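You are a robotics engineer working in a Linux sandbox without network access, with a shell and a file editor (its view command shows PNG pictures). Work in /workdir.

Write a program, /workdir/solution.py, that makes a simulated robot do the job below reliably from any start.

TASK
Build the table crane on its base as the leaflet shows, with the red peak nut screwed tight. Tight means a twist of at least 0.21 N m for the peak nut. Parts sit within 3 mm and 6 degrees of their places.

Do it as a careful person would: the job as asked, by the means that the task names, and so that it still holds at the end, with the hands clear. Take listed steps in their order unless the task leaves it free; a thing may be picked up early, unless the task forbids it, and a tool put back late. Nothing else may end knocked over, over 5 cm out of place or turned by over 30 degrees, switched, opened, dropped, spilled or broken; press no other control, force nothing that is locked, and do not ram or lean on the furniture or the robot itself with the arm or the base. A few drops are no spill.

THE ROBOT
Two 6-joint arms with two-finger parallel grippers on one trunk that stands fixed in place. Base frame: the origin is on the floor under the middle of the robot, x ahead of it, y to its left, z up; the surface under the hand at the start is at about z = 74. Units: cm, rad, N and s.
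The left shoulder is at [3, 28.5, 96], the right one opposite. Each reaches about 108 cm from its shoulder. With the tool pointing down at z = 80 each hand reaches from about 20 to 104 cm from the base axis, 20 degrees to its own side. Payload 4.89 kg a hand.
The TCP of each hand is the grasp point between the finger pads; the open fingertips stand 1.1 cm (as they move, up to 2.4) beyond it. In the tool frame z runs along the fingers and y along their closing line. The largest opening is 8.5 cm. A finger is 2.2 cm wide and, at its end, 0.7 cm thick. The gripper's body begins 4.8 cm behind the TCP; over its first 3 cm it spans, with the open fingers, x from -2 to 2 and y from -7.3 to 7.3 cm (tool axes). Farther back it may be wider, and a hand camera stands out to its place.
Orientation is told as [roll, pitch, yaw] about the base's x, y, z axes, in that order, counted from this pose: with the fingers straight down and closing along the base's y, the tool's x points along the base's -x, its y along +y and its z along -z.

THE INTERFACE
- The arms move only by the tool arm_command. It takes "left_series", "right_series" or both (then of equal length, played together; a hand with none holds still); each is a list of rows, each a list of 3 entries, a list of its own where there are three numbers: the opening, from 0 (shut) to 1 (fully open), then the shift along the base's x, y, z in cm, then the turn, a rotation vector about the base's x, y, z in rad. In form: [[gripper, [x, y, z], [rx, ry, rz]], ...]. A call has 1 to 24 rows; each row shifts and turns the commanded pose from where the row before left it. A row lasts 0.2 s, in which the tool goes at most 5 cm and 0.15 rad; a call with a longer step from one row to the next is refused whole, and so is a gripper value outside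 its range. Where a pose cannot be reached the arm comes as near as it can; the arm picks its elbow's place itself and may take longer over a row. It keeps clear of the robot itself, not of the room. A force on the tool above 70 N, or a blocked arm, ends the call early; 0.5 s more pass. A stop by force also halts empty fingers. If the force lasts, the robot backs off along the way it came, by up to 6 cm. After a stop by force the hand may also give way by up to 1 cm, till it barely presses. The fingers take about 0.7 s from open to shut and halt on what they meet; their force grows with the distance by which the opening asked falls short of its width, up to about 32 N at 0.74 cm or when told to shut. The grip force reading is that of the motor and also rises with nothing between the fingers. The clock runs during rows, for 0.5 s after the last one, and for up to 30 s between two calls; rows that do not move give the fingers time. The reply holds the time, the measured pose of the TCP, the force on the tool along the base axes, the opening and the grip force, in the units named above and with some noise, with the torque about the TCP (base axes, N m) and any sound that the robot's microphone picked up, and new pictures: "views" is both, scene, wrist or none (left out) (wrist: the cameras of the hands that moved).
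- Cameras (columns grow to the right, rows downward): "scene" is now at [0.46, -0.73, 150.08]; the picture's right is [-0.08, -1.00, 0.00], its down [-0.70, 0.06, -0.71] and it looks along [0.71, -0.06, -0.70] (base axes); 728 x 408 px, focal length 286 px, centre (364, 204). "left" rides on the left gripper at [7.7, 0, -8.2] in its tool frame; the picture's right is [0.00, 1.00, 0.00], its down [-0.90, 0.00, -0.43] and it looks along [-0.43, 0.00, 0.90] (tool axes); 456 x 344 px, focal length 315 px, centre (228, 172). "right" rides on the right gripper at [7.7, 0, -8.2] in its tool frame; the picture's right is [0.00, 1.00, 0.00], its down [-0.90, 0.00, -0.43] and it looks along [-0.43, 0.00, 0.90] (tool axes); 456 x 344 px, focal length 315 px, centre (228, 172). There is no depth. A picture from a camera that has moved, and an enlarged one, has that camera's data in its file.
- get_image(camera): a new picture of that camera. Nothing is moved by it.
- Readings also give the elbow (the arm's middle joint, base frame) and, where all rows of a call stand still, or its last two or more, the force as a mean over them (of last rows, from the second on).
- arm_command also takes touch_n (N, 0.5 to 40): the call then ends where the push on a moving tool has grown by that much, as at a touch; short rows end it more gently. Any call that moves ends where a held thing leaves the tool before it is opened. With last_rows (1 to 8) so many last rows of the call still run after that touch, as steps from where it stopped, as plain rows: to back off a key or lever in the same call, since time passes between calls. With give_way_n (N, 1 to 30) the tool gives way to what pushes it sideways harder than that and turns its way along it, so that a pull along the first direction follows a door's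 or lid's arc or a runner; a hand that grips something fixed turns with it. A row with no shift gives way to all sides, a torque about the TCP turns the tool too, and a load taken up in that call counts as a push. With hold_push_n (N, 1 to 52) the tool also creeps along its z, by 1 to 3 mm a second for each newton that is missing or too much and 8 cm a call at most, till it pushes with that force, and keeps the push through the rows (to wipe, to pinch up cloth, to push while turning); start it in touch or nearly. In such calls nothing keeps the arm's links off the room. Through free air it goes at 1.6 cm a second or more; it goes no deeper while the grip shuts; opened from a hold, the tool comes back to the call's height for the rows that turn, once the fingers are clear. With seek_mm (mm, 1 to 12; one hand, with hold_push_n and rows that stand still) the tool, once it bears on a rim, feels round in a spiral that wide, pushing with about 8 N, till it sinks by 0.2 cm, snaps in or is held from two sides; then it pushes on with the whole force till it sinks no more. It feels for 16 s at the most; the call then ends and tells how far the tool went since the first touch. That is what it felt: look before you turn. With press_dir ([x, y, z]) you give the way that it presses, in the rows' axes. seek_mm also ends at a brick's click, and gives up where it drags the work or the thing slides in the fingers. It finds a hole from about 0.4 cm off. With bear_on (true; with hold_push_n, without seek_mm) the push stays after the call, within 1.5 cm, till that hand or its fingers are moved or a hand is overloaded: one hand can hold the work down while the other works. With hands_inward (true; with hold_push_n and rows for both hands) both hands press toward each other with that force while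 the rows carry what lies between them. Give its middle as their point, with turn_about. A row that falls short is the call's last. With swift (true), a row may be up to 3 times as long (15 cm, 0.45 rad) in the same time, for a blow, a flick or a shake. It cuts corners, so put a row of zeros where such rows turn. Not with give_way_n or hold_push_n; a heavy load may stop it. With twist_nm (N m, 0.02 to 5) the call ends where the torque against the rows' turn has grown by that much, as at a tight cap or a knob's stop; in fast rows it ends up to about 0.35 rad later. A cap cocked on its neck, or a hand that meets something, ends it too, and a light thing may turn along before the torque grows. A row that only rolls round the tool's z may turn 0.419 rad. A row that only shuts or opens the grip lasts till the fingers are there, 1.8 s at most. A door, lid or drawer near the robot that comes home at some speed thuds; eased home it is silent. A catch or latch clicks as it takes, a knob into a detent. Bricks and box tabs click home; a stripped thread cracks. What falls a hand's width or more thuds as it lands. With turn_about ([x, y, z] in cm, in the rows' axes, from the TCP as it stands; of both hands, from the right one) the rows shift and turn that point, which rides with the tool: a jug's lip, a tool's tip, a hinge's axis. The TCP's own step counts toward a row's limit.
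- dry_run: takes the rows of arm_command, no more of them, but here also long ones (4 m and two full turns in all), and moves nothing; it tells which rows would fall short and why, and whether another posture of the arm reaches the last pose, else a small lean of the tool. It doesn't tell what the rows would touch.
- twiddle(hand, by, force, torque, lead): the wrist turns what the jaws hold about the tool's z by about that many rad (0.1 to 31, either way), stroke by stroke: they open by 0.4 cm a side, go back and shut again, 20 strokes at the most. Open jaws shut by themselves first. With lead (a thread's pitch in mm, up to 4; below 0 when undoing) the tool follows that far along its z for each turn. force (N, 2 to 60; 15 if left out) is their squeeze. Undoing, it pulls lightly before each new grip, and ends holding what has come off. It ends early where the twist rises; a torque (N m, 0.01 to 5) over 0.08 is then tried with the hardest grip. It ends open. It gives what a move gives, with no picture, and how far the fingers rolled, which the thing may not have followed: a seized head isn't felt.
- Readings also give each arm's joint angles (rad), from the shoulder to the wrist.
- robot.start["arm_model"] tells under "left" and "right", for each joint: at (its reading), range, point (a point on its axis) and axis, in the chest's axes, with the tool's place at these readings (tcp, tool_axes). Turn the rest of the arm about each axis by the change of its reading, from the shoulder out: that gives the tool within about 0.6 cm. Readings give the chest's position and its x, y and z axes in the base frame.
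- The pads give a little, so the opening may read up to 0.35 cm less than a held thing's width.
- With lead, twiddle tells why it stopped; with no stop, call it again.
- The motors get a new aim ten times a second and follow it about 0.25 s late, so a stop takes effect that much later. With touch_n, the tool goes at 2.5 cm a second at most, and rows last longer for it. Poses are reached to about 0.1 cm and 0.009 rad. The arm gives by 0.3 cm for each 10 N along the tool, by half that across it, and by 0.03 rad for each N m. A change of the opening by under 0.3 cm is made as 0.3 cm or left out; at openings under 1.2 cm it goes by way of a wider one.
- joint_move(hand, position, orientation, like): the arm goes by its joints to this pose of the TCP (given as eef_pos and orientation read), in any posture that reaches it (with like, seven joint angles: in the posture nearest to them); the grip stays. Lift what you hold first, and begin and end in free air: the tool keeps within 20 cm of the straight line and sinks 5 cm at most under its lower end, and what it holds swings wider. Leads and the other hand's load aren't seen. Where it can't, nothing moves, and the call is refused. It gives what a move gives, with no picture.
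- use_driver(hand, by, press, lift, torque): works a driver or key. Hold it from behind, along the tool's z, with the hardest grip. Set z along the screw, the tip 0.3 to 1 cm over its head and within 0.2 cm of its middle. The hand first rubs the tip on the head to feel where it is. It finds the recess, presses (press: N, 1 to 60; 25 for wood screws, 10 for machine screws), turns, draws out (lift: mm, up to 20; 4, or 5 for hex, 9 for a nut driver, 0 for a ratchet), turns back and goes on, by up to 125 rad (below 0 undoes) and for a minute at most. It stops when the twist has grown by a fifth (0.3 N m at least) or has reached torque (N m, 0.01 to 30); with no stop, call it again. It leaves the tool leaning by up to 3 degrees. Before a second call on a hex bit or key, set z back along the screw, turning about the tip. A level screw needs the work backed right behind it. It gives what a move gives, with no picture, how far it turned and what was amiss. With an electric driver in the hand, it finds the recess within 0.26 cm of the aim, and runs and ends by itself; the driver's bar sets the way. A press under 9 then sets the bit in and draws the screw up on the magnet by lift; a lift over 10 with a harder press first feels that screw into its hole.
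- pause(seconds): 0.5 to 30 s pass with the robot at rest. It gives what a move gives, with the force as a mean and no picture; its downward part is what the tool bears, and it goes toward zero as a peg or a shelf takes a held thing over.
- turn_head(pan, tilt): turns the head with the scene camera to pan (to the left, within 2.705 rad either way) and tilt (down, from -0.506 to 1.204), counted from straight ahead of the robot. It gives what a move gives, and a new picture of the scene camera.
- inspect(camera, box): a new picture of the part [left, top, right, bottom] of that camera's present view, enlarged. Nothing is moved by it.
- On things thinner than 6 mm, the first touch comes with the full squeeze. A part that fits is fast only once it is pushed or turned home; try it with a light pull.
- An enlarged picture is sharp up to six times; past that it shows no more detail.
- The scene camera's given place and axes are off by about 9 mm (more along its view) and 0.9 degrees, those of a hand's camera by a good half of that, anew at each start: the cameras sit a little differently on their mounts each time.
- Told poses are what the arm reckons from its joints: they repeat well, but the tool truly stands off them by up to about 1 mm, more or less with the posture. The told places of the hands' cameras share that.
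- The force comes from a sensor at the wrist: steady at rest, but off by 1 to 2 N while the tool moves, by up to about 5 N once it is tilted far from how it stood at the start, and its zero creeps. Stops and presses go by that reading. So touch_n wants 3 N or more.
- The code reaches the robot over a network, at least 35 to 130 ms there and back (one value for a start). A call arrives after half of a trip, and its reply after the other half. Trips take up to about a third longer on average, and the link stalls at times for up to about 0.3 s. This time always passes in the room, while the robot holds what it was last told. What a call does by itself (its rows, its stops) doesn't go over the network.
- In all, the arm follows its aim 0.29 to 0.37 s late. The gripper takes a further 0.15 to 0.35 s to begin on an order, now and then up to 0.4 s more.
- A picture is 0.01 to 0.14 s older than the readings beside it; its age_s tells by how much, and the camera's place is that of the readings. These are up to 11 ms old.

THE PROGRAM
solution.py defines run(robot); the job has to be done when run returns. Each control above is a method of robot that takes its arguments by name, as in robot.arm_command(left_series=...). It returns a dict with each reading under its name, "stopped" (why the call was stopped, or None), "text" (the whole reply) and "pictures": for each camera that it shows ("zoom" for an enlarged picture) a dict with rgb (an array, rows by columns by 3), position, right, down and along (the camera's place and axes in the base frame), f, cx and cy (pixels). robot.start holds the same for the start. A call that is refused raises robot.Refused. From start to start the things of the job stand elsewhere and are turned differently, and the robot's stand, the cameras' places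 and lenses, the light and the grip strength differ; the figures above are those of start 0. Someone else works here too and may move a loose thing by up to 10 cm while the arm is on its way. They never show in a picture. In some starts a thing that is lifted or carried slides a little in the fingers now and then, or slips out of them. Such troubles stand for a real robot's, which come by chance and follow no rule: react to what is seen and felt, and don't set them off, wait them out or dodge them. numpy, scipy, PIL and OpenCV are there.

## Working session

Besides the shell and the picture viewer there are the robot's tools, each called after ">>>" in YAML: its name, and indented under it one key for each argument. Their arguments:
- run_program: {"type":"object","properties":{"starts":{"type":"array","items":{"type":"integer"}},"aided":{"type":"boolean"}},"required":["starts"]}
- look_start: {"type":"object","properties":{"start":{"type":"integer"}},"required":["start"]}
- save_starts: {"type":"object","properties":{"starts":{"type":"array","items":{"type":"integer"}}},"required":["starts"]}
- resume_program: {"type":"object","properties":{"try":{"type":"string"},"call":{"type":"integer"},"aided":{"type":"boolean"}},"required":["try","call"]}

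Start 0 reads:
t: 0.0
left_eef_pos: [62.79, 15.39, 99.55]
left_orientation: [0.0, 0.0, -0.002]
left_wrist_force: [0.0, 0.0, 0.0]
left_torque: [0.0, 0.0, 0.0]
left_finger_gap: 8.52
left_grip_force: 0.0
left_joint angles: [0.222, 0.337, 0.0, 1.555, 1.892, 1.571, 0.222]
left_elbow: [19.59, 38.2, 136.1]
right_eef_pos: [56.99, -27.28, 102.4]
right_orientation: [0.0, 0.0, 0.0]
right_wrist_force: [0.0, 0.0, 0.0]
right_torque: [0.0, 0.0, 0.0]
right_finger_gap: 8.52
right_grip_force: 0.1
right_joint angles: [0.026, 0.094, 0.0, 1.78, 1.874, 1.571, 0.026]
right_elbow: [9.91, -41.19, 138.29]
chest position: [0.01, 0.01, 96.01]
chest axes: [[1.0, -0.0004, 0.0], [0.0004, 1.0, 0.0], [0.0, 0.0, 1.0]]
head pan, tilt: [-0.08, 0.777]
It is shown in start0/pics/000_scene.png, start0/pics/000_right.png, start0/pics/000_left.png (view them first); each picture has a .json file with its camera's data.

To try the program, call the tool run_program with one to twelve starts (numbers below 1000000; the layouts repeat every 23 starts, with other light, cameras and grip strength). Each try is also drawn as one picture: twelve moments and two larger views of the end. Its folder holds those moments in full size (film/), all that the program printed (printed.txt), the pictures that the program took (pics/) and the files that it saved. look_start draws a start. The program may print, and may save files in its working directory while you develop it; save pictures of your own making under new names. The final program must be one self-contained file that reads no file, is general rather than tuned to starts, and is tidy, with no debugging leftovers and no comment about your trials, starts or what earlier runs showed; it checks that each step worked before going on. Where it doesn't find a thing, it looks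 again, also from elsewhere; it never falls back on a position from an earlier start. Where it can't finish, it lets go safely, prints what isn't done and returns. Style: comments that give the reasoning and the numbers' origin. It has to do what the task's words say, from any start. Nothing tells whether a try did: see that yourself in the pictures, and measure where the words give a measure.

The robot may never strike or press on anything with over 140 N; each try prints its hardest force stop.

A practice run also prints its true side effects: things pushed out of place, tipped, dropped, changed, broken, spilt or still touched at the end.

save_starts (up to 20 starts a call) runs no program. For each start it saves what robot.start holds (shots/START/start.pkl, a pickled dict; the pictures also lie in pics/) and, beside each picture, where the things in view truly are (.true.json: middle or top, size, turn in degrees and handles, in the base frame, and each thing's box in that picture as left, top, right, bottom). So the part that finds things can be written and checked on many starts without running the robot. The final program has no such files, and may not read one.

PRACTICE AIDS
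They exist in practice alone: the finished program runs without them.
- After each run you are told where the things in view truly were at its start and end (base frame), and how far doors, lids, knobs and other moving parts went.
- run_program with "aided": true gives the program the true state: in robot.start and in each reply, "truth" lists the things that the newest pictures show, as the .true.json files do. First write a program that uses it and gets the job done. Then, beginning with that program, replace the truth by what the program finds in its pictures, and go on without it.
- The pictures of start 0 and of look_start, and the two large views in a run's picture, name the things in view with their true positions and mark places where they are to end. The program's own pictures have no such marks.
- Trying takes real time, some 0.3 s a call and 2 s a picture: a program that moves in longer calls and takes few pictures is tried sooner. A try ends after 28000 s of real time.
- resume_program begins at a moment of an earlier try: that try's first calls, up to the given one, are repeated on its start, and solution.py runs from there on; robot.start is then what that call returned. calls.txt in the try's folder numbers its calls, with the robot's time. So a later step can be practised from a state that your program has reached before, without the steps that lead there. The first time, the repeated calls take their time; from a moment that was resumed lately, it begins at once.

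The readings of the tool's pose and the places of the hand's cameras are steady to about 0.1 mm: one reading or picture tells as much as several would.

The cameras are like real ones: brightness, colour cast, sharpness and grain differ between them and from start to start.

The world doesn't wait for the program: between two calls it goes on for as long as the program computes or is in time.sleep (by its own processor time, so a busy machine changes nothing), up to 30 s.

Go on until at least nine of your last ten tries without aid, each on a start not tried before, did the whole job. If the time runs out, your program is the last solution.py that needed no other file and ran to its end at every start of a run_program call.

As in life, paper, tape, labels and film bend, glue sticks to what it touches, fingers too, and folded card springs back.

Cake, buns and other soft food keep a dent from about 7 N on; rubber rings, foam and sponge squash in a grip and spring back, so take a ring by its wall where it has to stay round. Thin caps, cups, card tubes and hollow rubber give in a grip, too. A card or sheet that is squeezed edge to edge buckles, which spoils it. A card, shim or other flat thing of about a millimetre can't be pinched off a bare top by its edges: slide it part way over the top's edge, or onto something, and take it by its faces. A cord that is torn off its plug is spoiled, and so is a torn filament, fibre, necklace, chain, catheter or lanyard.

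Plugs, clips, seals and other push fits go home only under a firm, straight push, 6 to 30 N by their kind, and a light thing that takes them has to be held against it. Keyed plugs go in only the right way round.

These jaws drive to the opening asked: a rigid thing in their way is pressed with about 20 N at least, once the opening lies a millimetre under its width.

```bash
cd /workdir; ls -laR . | head -50; cat start0/pics/*.json; nproc; free -g; python3 -V; pip list 2>/dev/null
```

```text
.:
total 16
drwxr-xr-x  4 agent agent 4096 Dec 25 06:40 .
drwxr-xr-x 22 root  root  4096 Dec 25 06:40 ..
drwxr-xr-x  2 agent agent 4096 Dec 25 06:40 pics
drwxr-xr-x  3 agent agent 4096 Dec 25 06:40 start0

./pics:
total 8
drwxr-xr-x 2 agent agent 4096 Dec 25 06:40 .
drwxr-xr-x 4 agent agent 4096 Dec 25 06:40 ..

./start0:
total 12
drwxr-xr-x 3 agent agent 4096 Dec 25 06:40 .
drwxr-xr-x 4 agent agent 4096 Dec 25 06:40 ..
drwxr-xr-x 2 agent agent 4096 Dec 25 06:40 pics

./start0/pics:
total 948
drwxr-xr-x 2 agent agent   4096 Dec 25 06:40 .
drwxr-xr-x 3 agent agent   4096 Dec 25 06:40 ..
-rw-r--r-- 1 agent agent    194 Jan  1  1970 000_left.json
-rw-r--r-- 1 agent agent 242728 Jan  1  1970 000_left.png
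-rw-r--r-- 1 agent agent    192 Jan  1  1970 000_right.json
-rw-r--r-- 1 agent agent 225382 Jan  1  1970 000_right.png
-rw-r--r-- 1 agent agent    196 Jan  1  1970 000_scene.json
-rw-r--r-- 1 agent agent 473765 Jan  1  1970 000_scene.png
{"position": [55.17, 15.39, 107.66], "right": [0.0003, 1.0, -0.0019], "down": [0.9032, 0.0005, 0.4292], "along": [0.4292, -0.0019, -0.9032], "f": 314.6, "cx": 228.0, "cy": 172.0, "age_s": 0.028}{"position": [49.38, -27.33, 110.55], "right": [0.0, 1.0, -0.0018], "down": [0.9035, 0.0007, 0.4287], "along": [0.4287, -0.0017, -0.9035], "f": 314.6, "cx": 228.0, "cy": 172.0, "age_s": 0.044}{"position": [0.46, -0.73, 150.08], "right": [-0.0808, -0.9967, 0.0], "down": [-0.6982, 0.0566, -0.7136], "along": [0.7113, -0.0576, -0.7005], "f": 285.5, "cx": 364.0, "cy": 204.0, "age_s": 0.042}2
               total        used        free      shared  buff/cache   available
Mem:               3           0           3           0           0           3
Swap:              0           0           0
Python 3.13.15
```

View /workdir/start0/pics/000_scene.png

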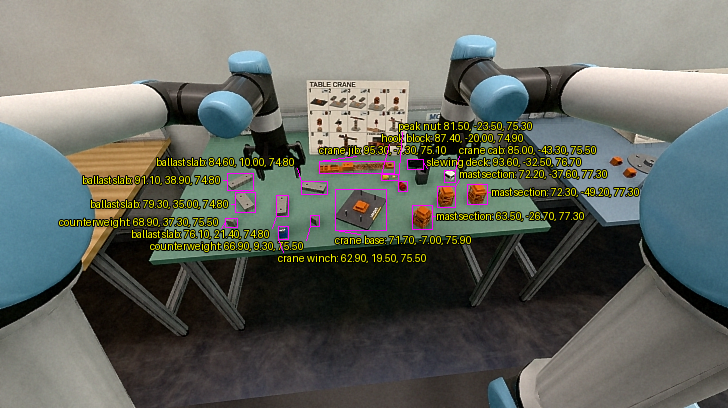

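View /workdir/start0/pics/000_right.png

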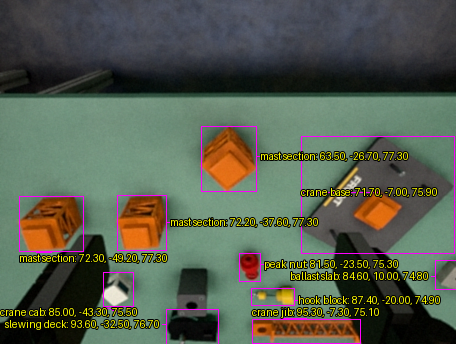

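View /workdir/start0/pics/000_left.png

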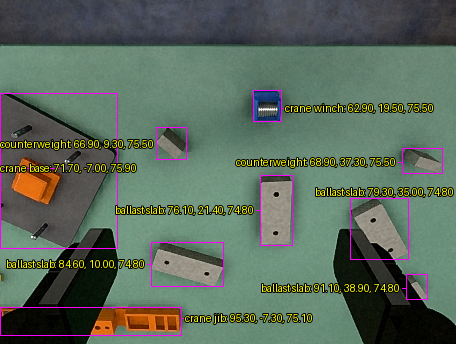

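>>> save_starts:
  starts: [0,1,2,3,4,5,6,7,8,9,10,11,12,13,14,15,16,17,18,19]

```text
shots/0: start.pkl, pics/000_scene.true.json, pics/000_right.true.json, pics/000_left.true.json
shots/1: start.pkl, pics/000_scene.true.json, pics/000_right.true.json, pics/000_left.true.json
shots/2: start.pkl, pics/000_scene.true.json, pics/000_right.true.json, pics/000_left.true.json
shots/3: start.pkl, pics/000_scene.true.json, pics/000_right.true.json, pics/000_left.true.json
shots/4: start.pkl, pics/000_scene.true.json, pics/000_right.true.json, pics/000_left.true.json
shots/5: start.pkl, pics/000_scene.true.json, pics/000_right.true.json, pics/000_left.true.json
shots/6: start.pkl, pics/000_scene.true.json, pics/000_right.true.json, pics/000_left.true.json
shots/7: start.pkl, pics/000_scene.true.json, pics/000_right.true.json, pics/000_left.true.json
shots/8: start.pkl, pics/000_scene.true.json, pics/000_right.true.json, pics/000_left.true.json
shots/9: start.pkl, pics/000_scene.true.json, pics/000_right.true.json, pics/000_left.true.json
shots/10: start.pkl, pics/000_scene.true.json, pics/000_right.true.json, pics/000_left.true.json
shots/11: start.pkl, pics/000_scene.true.json, pics/000_right.true.json, pics/000_left.true.json
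shots/12: start.pkl, pics/000_scene.true.json, pics/000_right.true.json, pics/000_left.true.json
shots/13: start.pkl, pics/000_scene.true.json, pics/000_right.true.json, pics/000_left.true.json
shots/14: start.pkl, pics/000_scene.true.json, pics/000_right.true.json, pics/000_left.true.json
shots/15: start.pkl, pics/000_scene.true.json, pics/000_right.true.json, pics/000_left.true.json
shots/16: start.pkl, pics/000_scene.true.json, pics/000_right.true.json, pics/000_left.true.json
shots/17: start.pkl, pics/000_scene.true.json, pics/000_right.true.json, pics/000_left.true.json
shots/18: start.pkl, pics/000_scene.true.json, pics/000_right.true.json, pics/000_left.true.json
shots/19: start.pkl, pics/000_scene.true.json, pics/000_right.true.json, pics/000_left.true.json
```

```bash
cd /workdir; ls; ls -R shots | head -40; cat shots/0/pics/*scene*.true.json; python3 -c "
import numpy, scipy, PIL, cv2
print(numpy.__version__, scipy.__version__, PIL.__version__, cv2.__version__)
import pickle
d=pickle.load(open('shots/0/start.pkl','rb'))
for k,v in d.items():
    if k!='pictures': print(k, v)
"; python3 -c "import matplotlib" ; python3 -c "import numba"; which gcc g++ cc
```

```text
pics
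shots
start0
shots:
0
1
10
11
12
13
14
15
16
17
18
19
2
3
4
5
6
7
8
9

shots/0:
pics
start.pkl

shots/0/pics:
000_left.json
000_left.png
000_left.true.json
000_right.json
000_right.png
000_right.true.json
000_scene.json
000_scene.png
000_scene.true.json

shots/1:
pics
start.pkl
{"time_s": 0.0, "things": [{"name": "crane base", "centre": [71.7, -7.0, 75.9], "size": [16.0, 13.0, 3.8], "yaw": -32.0, "tilt": 0, "foot_top_z": [74.0, 77.8], "box": [335, 189, 386, 230]}, {"name": "ballast slab", "centre": [76.1, 21.4, 74.8], "size": [3.6, 9.0, 1.6], "yaw": -87.0, "tilt": 0, "foot_top_z": [74.0, 75.6], "box": [276, 195, 288, 216]}, {"name": "ballast slab", "centre": [91.1, 38.9, 74.8], "size": [3.6, 9.0, 1.6], "yaw": -142.0, "tilt": 0, "foot_top_z": [74.0, 75.6], "box": [227, 173, 253, 190]}, {"name": "ballast slab", "centre": [84.6, 10.0, 74.8], "size": [3.6, 9.0, 1.6], "yaw": 160.0, "tilt": 0, "foot_top_z": [74.0, 75.6], "box": [301, 181, 327, 194]}, {"name": "ballast slab", "centre": [79.3, 35.0, 74.8], "size": [3.6, 9.0, 1.6], "yaw": -56.0, "tilt": 0, "foot_top_z": [74.0, 75.6], "box": [235, 192, 255, 212]}, {"name": "mast section", "centre": [63.5, -26.7, 77.3], "size": [4.4, 4.4, 6.6], "yaw": 41.0, "tilt": 0, "foot_top_z": [74.0, 80.6], "box": [412, 205, 432, 229]}, {"name": "mast section", "centre": [72.3, -49.2, 77.3], "size": [4.4, 4.4, 6.6], "yaw": 93.0, "tilt": 0, "foot_top_z": [74.0, 80.6], "box": [467, 184, 487, 204]}, {"name": "mast section", "centre": [72.2, -37.6, 77.3], "size": [4.4, 4.4, 6.6], "yaw": 93.0, "tilt": 0, "foot_top_z": [74.0, 80.6], "box": [437, 186, 455, 207]}, {"name": "slewing deck", "centre": [93.6, -32.5, 76.7], "size": [5.4, 8.1, 5.5], "yaw": 175.0, "tilt": 0, "foot_top_z": [74.0, 79.5], "box": [407, 159, 423, 169]}, {"name": "crane jib", "centre":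 [95.3, -7.3, 75.1], "size": [30.8, 3.6, 2.2], "yaw": -91.0, "tilt": 0, "foot_top_z": [74.0, 76.2], "box": [319, 161, 394, 173]}, {"name": "crane cab", "centre": [85.0, -43.3, 75.5], "size": [3.0, 2.8, 3.0], "yaw": -146.0, "tilt": 0, "foot_top_z": [74.0, 77.0], "box": [444, 170, 455, 182]}, {"name": "counterweight", "centre": [68.9, 37.3, 75.5], "size": [1.2, 2.8, 3.0], "yaw": 163.0, "tilt": 0, "foot_top_z": [74.0, 77.0], "box": [225, 218, 237, 227]}, {"name": "counterweight", "centre": [66.9, 9.3, 75.5], "size": [1.2, 2.8, 3.0], "yaw": -44.0, "tilt": 0, "foot_top_z": [74.0, 77.0], "box": [310, 215, 319, 226]}, {"name": "crane winch", "centre": [62.9, 19.5, 75.5], "size": [3.0, 2.6, 3.0], "yaw": -180.0, "tilt": 0, "foot_top_z": [74.0, 77.0], "box": [278, 226, 288, 239]}, {"name": "hook block", "centre": [87.4, -20.0, 74.9], "size": [2.4, 2.4, 6.6], "yaw": -170.0, "tilt": 80, "foot_top_z": [72.9, 76.8], "box": [381, 174, 398, 180]}, {"name": "peak nut", "centre": [81.5, -23.5, 75.3], "size": [2.8, 2.8, 4.4], "yaw": 10.0, "tilt": 100, "foot_top_z": [73.5, 77.0], "box": [398, 181, 407, 191]}]}2.3.5 1.16.1 12.3.0 4.12.0
stopped None
text t: 0.0
left_eef_pos: [62.79, 15.39, 99.55]
left_orientation: [0.0, 0.0, -0.002]
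left_wrist_force: [0.0, 0.0, 0.0]
left_torque: [0.0, 0.0, 0.0]
left_finger_gap: 8.52
left_grip_force: 0.0
left_joint angles: [0.222, 0.337, 0.0, 1.555, 1.892, 1.571, 0.222]
left_elbow: [19.59, 38.2, 136.1]
right_eef_pos: [56.99, -27.28, 102.4]
right_orientation: [0.0, 0.0, 0.0]
right_wrist_force: [0.0, 0.0, 0.0]
right_torque: [0.0, 0.0, 0.0]
right_finger_gap: 8.52
right_grip_force: 0.1
right_joint angles: [0.026, 0.094, 0.0, 1.78, 1.874, 1.571, 0.026]
right_elbow: [9.91, -41.19, 138.29]
chest position: [0.01, 0.01, 96.01]
chest axes: [[1.0, -0.0004, 0.0], [0.0004, 1.0, 0.0], [0.0, 0.0, 1.0]]
head pan, tilt: [-0.08, 0.777]
t 0.0
left_eef_pos [62.79, 15.39, 99.55]
left_orientation [0.0, 0.0, -0.002]
left_wrist_force [0.0, 0.0, 0.0]
left_torque [0.0, 0.0, 0.0]
left_finger_gap 8.52
left_grip_force 0.0
left_joint angles [0.222, 0.337, 0.0, 1.555, 1.892, 1.571, 0.222]
left_elbow [19.59, 38.2, 136.1]
right_eef_pos [56.99, -27.28, 102.4]
right_orientation [0.0, 0.0, 0.0]
right_wrist_force [0.0, 0.0, 0.0]
right_torque [0.0, 0.0, 0.0]
right_finger_gap 8.52
right_grip_force 0.1
right_joint angles [0.026, 0.094, 0.0, 1.78, 1.874, 1.571, 0.026]
right_elbow [9.91, -41.19, 138.29]
chest position [0.01, 0.01, 96.01]
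chest axes [[1.0, -0.0004, 0.0], [0.0004, 1.0, 0.0], [0.0, 0.0, 1.0]]
head pan, tilt [-0.08, 0.777]
arm_model {'left': {'at': [0.22235, 0.33667, 0.0, 1.55509, 1.89176, 1.57045, 0.22183], 'range': [[-2.96706, 2.96706], [-1.65806, 1.95477], [0.0, 0.0], [0.03491, 2.86234], [-1.15192, 4.76475], [-2.96706, 2.96706], [-3.05433, 3.05433]], 'point': [[6.0, 42.0, 0.0], [2.96, 28.54, 0.0], [2.96, 28.54, 0.0], [19.54, 38.22, 40.11], [55.82, 30.02, 27.75], [53.02, 17.63, 27.75], [62.78, 15.42, 17.75]], 'axis': [[0.0, 0.0, -1.0], [0.2205, 0.9754, 0.0], [0.0, 0.0, 0.0], [0.2205, 0.9754, 0.0], [-0.2205, -0.9754, 0.0], [0.9754, -0.2205, 0.0], [0.0001, 0.0004, 1.0]], 'slides': [False, False, False, False, False, False, False], 'tcp': [62.78, 15.42, 3.55], 'tool_axes': [[-1.0, 0.0005, 0.0001], [0.0005, 1.0, -0.0004], [-0.0001, -0.0004, -1.0]]}, 'right': {'at': [0.02653, 0.09355, 0.0, 1.78058, 1.87361, 1.57132, 0.02635], 'range': [[-2.96706, 2.96706], [-1.65806, 1.95477], [0.0, 0.0], [0.03491, 2.86234], [-1.15192, 4.76475], [-2.96706, 2.96706], [-3.05433, 3.05433]], 'point': [[6.0, -42.0, 0.0], [5.63, -28.2, 0.0], [5.63, -28.2, 0.0], [9.95, -41.2, 42.31], [47.35, -40.2, 30.61], [47.01, -27.51, 30.61], [57.0, -27.25, 20.6]], 'axis': [[0.0, 0.0, 1.0], [-0.0265, 0.9996, 0.0], [0.0, 0.0, 0.0], [-0.0265, 0.9996, 0.0], [0.0265, -0.9996, 0.0], [-0.9996, -0.0265, 0.0004], [-0.0004, -0.0006, -1.0]], 'slides': [False, False, False, False, False, False, False], 'tcp': [57.0, -27.26, 6.4], 'tool_axes': [[-1.0, -0.0001, 0.0004], [-0.0001, 1.0, -0.0006], [-0.0004, -0.0006, -1.0]]}}Traceback (most recent call last):
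  File "<string>", line 1, in <module>
    import matplotlib
ModuleNotFoundError: No module named 'matplotlib'
Traceback (most recent call last):
  File "<string>", line 1, in <module>
    import numba
ModuleNotFoundError: No module named 'numba'
which: no gcc in (/usr/local/sbin:/usr/local/bin:/usr/sbin:/usr/bin:/sbin:/bin)
which: no g++ in (/usr/local/sbin:/usr/local/bin:/usr/sbin:/usr/bin:/sbin:/bin)
which: no cc in (/usr/local/sbin:/usr/local/bin:/usr/sbin:/usr/bin:/sbin:/bin)
```

```bash
cd /workdir; cat > solution.py <<'E'
import numpy as np, pickle
from PIL import Image
def run(robot):
    def sv(r,n,k='zoom'):
        Image.fromarray(r['pictures'][k]['rgb']).save(n+'.png')
        print(n,{a:b for a,b in r['pictures'][k].items() if a!='rgb'}, r['pictures'][k]['rgb'].shape, r['t'])
    r=robot.inspect(camera='scene',box=[300,75,416,160]); sv(r,'leaf')
    print(r['text'])
    r=robot.inspect(camera='scene',box=[304,78,364,120]); sv(r,'leaf1')
    r=robot.inspect(camera='scene',box=[354,78,414,120]); sv(r,'leaf2')
    r=robot.inspect(camera='scene',box=[304,112,364,156]); sv(r,'leaf3')
    r=robot.inspect(camera='scene',box=[354,112,414,156]); sv(r,'leaf4')
    r=robot.inspect(camera='scene',box=[310,150,430,235]); sv(r,'mid')
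    r=robot.inspect(camera='scene',box=[390,150,510,235]); sv(r,'rt')
    r=robot.inspect(camera='scene',box=[215,160,335,245]); sv(r,'lt')
    r=robot.inspect(camera='scene',box=[200,130,520,260]); sv(r,'all')
    r=robot.inspect(camera='left',box=[0,90,150,250]); sv(r,'l1')
    r=robot.inspect(camera='right',box=[90,230,310,344]); sv(r,'r1')
    print([a for a in dir(robot) if not a.startswith('_')])
E
```

```text
(no output)
```

>>> run_program:
  starts: [0]

```text
start 0: the program crashed; ended at 0 s after 1 calls; force stops 0; side effects: none; picture: runs/002_start0/film.png
truly, at the start (base frame, cm): crane base middle [71.7, -7.0, 75.9], turned -32.0 degrees; ballast slab middle [76.1, 21.4, 74.8], turned -87.0 degrees; ballast slab middle [91.1, 38.9, 74.8], turned -142.0 degrees; ballast slab middle [84.6, 10.0, 74.8], turned 160.0 degrees; ballast slab middle [79.3, 35.0, 74.8], turned -56.0 degrees; mast section middle [63.5, -26.7, 77.3], turned 41.0 degrees; mast section middle [72.3, -49.2, 77.3], turned 93.0 degrees; mast section middle [72.2, -37.6, 77.3], turned 93.0 degrees; slewing deck middle [93.6, -32.5, 76.7], turned 175.0 degrees; crane jib middle [95.3, -7.3, 75.1], turned -91.0 degrees; crane cab middle [85.0, -43.3, 75.5], turned -146.0 degrees; counterweight middle [68.9, 37.3, 75.5], turned 163.0 degrees; counterweight middle [66.9, 9.3, 75.5], turned -44.0 degrees; crane winch middle [62.9, 19.5, 75.5], turned -180.0 degrees; hook block middle [87.4, -20.0, 74.9], turned -170.0 degrees; peak nut middle [81.5, -23.5, 75.3], turned 10.0 degrees
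truly, at the end (base frame, cm): crane base middle [71.7, -7.0, 75.9], turned -32.0 degrees; ballast slab middle [76.1, 21.4, 74.8], turned -87.0 degrees; ballast slab middle [91.1, 38.9, 74.8], turned -142.0 degrees; ballast slab middle [84.6, 10.0, 74.8], turned 160.0 degrees; ballast slab middle [79.3, 35.0, 74.8], turned -56.0 degrees; mast section middle [63.5, -26.7, 77.3], turned 41.0 degrees; mast section middle [72.3, -49.2, 77.3], turned 93.0 degrees; mast section middle [72.2, -37.6, 77.3], turned 93.0 degrees; slewing deck middle [93.6, -32.5, 76.7], turned 175.0 degrees; crane jib middle [95.3, -7.3, 75.1], turned -91.0 degrees; crane cab middle [85.0, -43.3, 75.5], turned -146.0 degrees; counterweight middle [68.9, 37.3, 75.5], turned 163.0 degrees; counterweight middle [66.9, 9.3, 75.5], turned -44.0 degrees; crane winch middle [62.9, 19.5, 75.5], turned -180.0 degrees; hook block middle [87.4, -20.0, 74.9], turned -170.0 degrees; peak nut middle [81.5, -23.5, 75.3], turned 10.0 degrees
Traceback (most recent call last):
  File "solution.py", line 7, in run
    r=robot.inspect(camera='scene',box=[300,75,416,160]); sv(r,'leaf')
                                                          ~~^^^^^^^^^^
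  File "solution.py", line 6, in sv
    print(n,{a:b for a,b in r['pictures'][k].items() if a!='rgb'}, r['pictures'][k]['rgb'].shape, r['t'])
                                                                                                  ~^^^^^
KeyError: 't'
```

```bash
cd /workdir; sed -i "s/, r\['t'\])/, list(r.keys()))/" solution.py; ls runs/002_start0 runs/002_start0/*
```

```text
runs/002_start0/calls.txt
runs/002_start0/film.png
runs/002_start0/leaf.png
runs/002_start0/printed.txt
runs/002_start0/solution.py

runs/002_start0:
calls.txt
film
film.png
leaf.png
pics
printed.txt
solution.py

runs/002_start0/film:
00_0s.png
01_0s.png
02_0s.png
03_0s.png
04_0s.png
05_0s.png
06_0s.png
07_0s.png
08_0s.png
09_0s.png
10_0s.png
11_0s.png

runs/002_start0/pics:
000_left.json
000_left.png
000_right.json
000_right.png
000_scene.json
000_scene.png
001_zoom.json
001_zoom.png
```

>>> run_program:
  starts: [0]

```text
start 0: the program ran to its end; ended at 2 s after 11 calls; force stops 0; side effects: none; picture: runs/003_start0/film.png
truly, at the start (base frame, cm): crane base middle [71.7, -7.0, 75.9], turned -32.0 degrees; ballast slab middle [76.1, 21.4, 74.8], turned -87.0 degrees; ballast slab middle [91.1, 38.9, 74.8], turned -142.0 degrees; ballast slab middle [84.6, 10.0, 74.8], turned 160.0 degrees; ballast slab middle [79.3, 35.0, 74.8], turned -56.0 degrees; mast section middle [63.5, -26.7, 77.3], turned 41.0 degrees; mast section middle [72.3, -49.2, 77.3], turned 93.0 degrees; mast section middle [72.2, -37.6, 77.3], turned 93.0 degrees; slewing deck middle [93.6, -32.5, 76.7], turned 175.0 degrees; crane jib middle [95.3, -7.3, 75.1], turned -91.0 degrees; crane cab middle [85.0, -43.3, 75.5], turned -146.0 degrees; counterweight middle [68.9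, 37.3, 75.5], turned 163.0 degrees; counterweight middle [66.9, 9.3, 75.5], turned -44.0 degrees; crane winch middle [62.9, 19.5, 75.5], turned -180.0 degrees; hook block middle [87.4, -20.0, 74.9], turned -170.0 degrees; peak nut middle [81.5, -23.5, 75.3], turned 10.0 degrees
truly, at the end (base frame, cm): crane base middle [71.7, -7.0, 75.9], turned -32.0 degrees; ballast slab middle [76.1, 21.4, 74.8], turned -87.0 degrees; ballast slab middle [91.1, 38.9, 74.8], turned -142.0 degrees; ballast slab middle [84.6, 10.0, 74.8], turned 160.0 degrees; ballast slab middle [79.3, 35.0, 74.8], turned -56.0 degrees; mast section middle [63.5, -26.7, 77.3], turned 41.0 degrees; mast section middle [72.3, -49.2, 77.3], turned 93.0 degrees; mast section middle [72.2, -37.6, 77.3], turned 93.0 degrees; slewing deck middle [93.6, -32.5, 76.7], turned 175.0 degrees; crane jib middle [95.3, -7.3, 75.1], turned -91.0 degrees; crane cab middle [85.0, -43.3, 75.5], turned -146.0 degrees; counterweight middle [68.9, 37.3, 75.5], turned 163.0 degrees; counterweight middle [66.9, 9.3, 75.5], turned -44.0 degrees; crane winch middle [62.9, 19.5, 75.5], turned -180.0 degrees; hook block middle [87.4, -20.0, 74.9], turned -170.0 degrees; peak nut middle [81.5, -23.5, 75.3], turned 10.0 degrees
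642.2, 'cy': 853.1, 'age_s': 0.022} (408, 728, 3) ['stopped', 'text', '9.27 times; it has an f, cx and cy of its own', 'pictures']
leaf4 {'position': array([  0.46,  -0.73, 150.08]), 'right': array([-0.0803, -0.9968,  0.    ]), 'down': array([-0.6983,  0.0563, -0.7136]), 'along': array([ 0.7113, -0.0573, -0.7005]), 'f': 2647.3, 'cx': 178.5, 'cy': 853.1, 'age_s': 0.027} (408, 728, 3) ['stopped', 'text', '9.27 times; it has an f, cx and cy of its own', 'pictures']
mid {'position': array([  0.46,  -0.73, 150.08]), 'right': array([-0.0803, -0.9968,  0.    ]), 'down': array([-0.6983,  0.0563, -0.7136]), 'along': array([ 0.7113, -0.0573, -0.7005]), 'f': 1370.4, 'cx': 335.2, 'cy': 259.2, 'age_s': 0.023} (408, 728, 3) ['stopped', 'text', '4.80 times; it has an f, cx and cy of its own', 'pictures']
rt {'position': array([  0.46,  -0.73, 150.08]), 'right': array([-0.0803, -0.9968,  0.    ]), 'down': array([-0.6983,  0.0563, -0.7136]), 'along': array([ 0.7113, -0.0573, -0.7005]), 'f': 1370.4, 'cx': -48.8, 'cy': 259.2, 'age_s': 0.028} (408, 728, 3) ['stopped', 'text', '4.80 times; it has an f, cx and cy of its own', 'pictures']
lt {'position': array([  0.46,  -0.73, 150.08]), 'right': array([-0.0803, -0.9968,  0.    ]), 'down': array([-0.6983,  0.0563, -0.7136]), 'along': array([ 0.7113, -0.0573, -0.7005]), 'f': 1370.4, 'cx': 791.2, 'cy': 211.2, 'age_s': 0.034} (408, 728, 3) ['stopped', 'text', '4.80 times; it has an f, cx and cy of its own', 'pictures']
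all {'position': array([  0.46,  -0.73, 150.08]), 'right': array([-0.0803, -0.9968,  0.    ]), 'down': array([-0.6983,  0.0563, -0.7136]), 'along': array([ 0.7113, -0.0573, -0.7005]), 'f': 649.5, 'cx': 373.1, 'cy': 224.5, 'age_s': 0.039} (408, 728, 3) ['stopped', 'text', '2.27 times; it has an f, cx and cy of its own', 'pictures']
l1 {'position': array([ 55.16,  15.42, 107.66]), 'right': array([ 4.0e-04,  1.0e+00, -1.9e-03]), 'down': array([9.032e-01, 5.000e-04, 4.293e-01]), 'along': array([ 0.4293, -0.0019, -0.9032]), 'f': 676.3, 'cx': 490.2, 'cy': 176.3, 'age_s': 0.021} (344, 456, 3) ['stopped', 'text', '2.15 times; it has an f, cx and cy of its own', 'pictures']
r1 {'position': array([ 49.39, -27.3 , 110.54]), 'right': array([ 0.    ,  1.    , -0.0018]), 'down': array([9.035e-01, 7.000e-04, 4.287e-01]), 'along': array([ 0.4287, -0.0016, -0.9035]), 'f': 652.0, 'cx': 286.0, 'cy': -12.5, 'age_s': 0.019} (344, 456, 3) ['stopped', 'text', '2.07 times; it has an f, cx and cy of its own', 'pictures']
['Refused', 'start']
```

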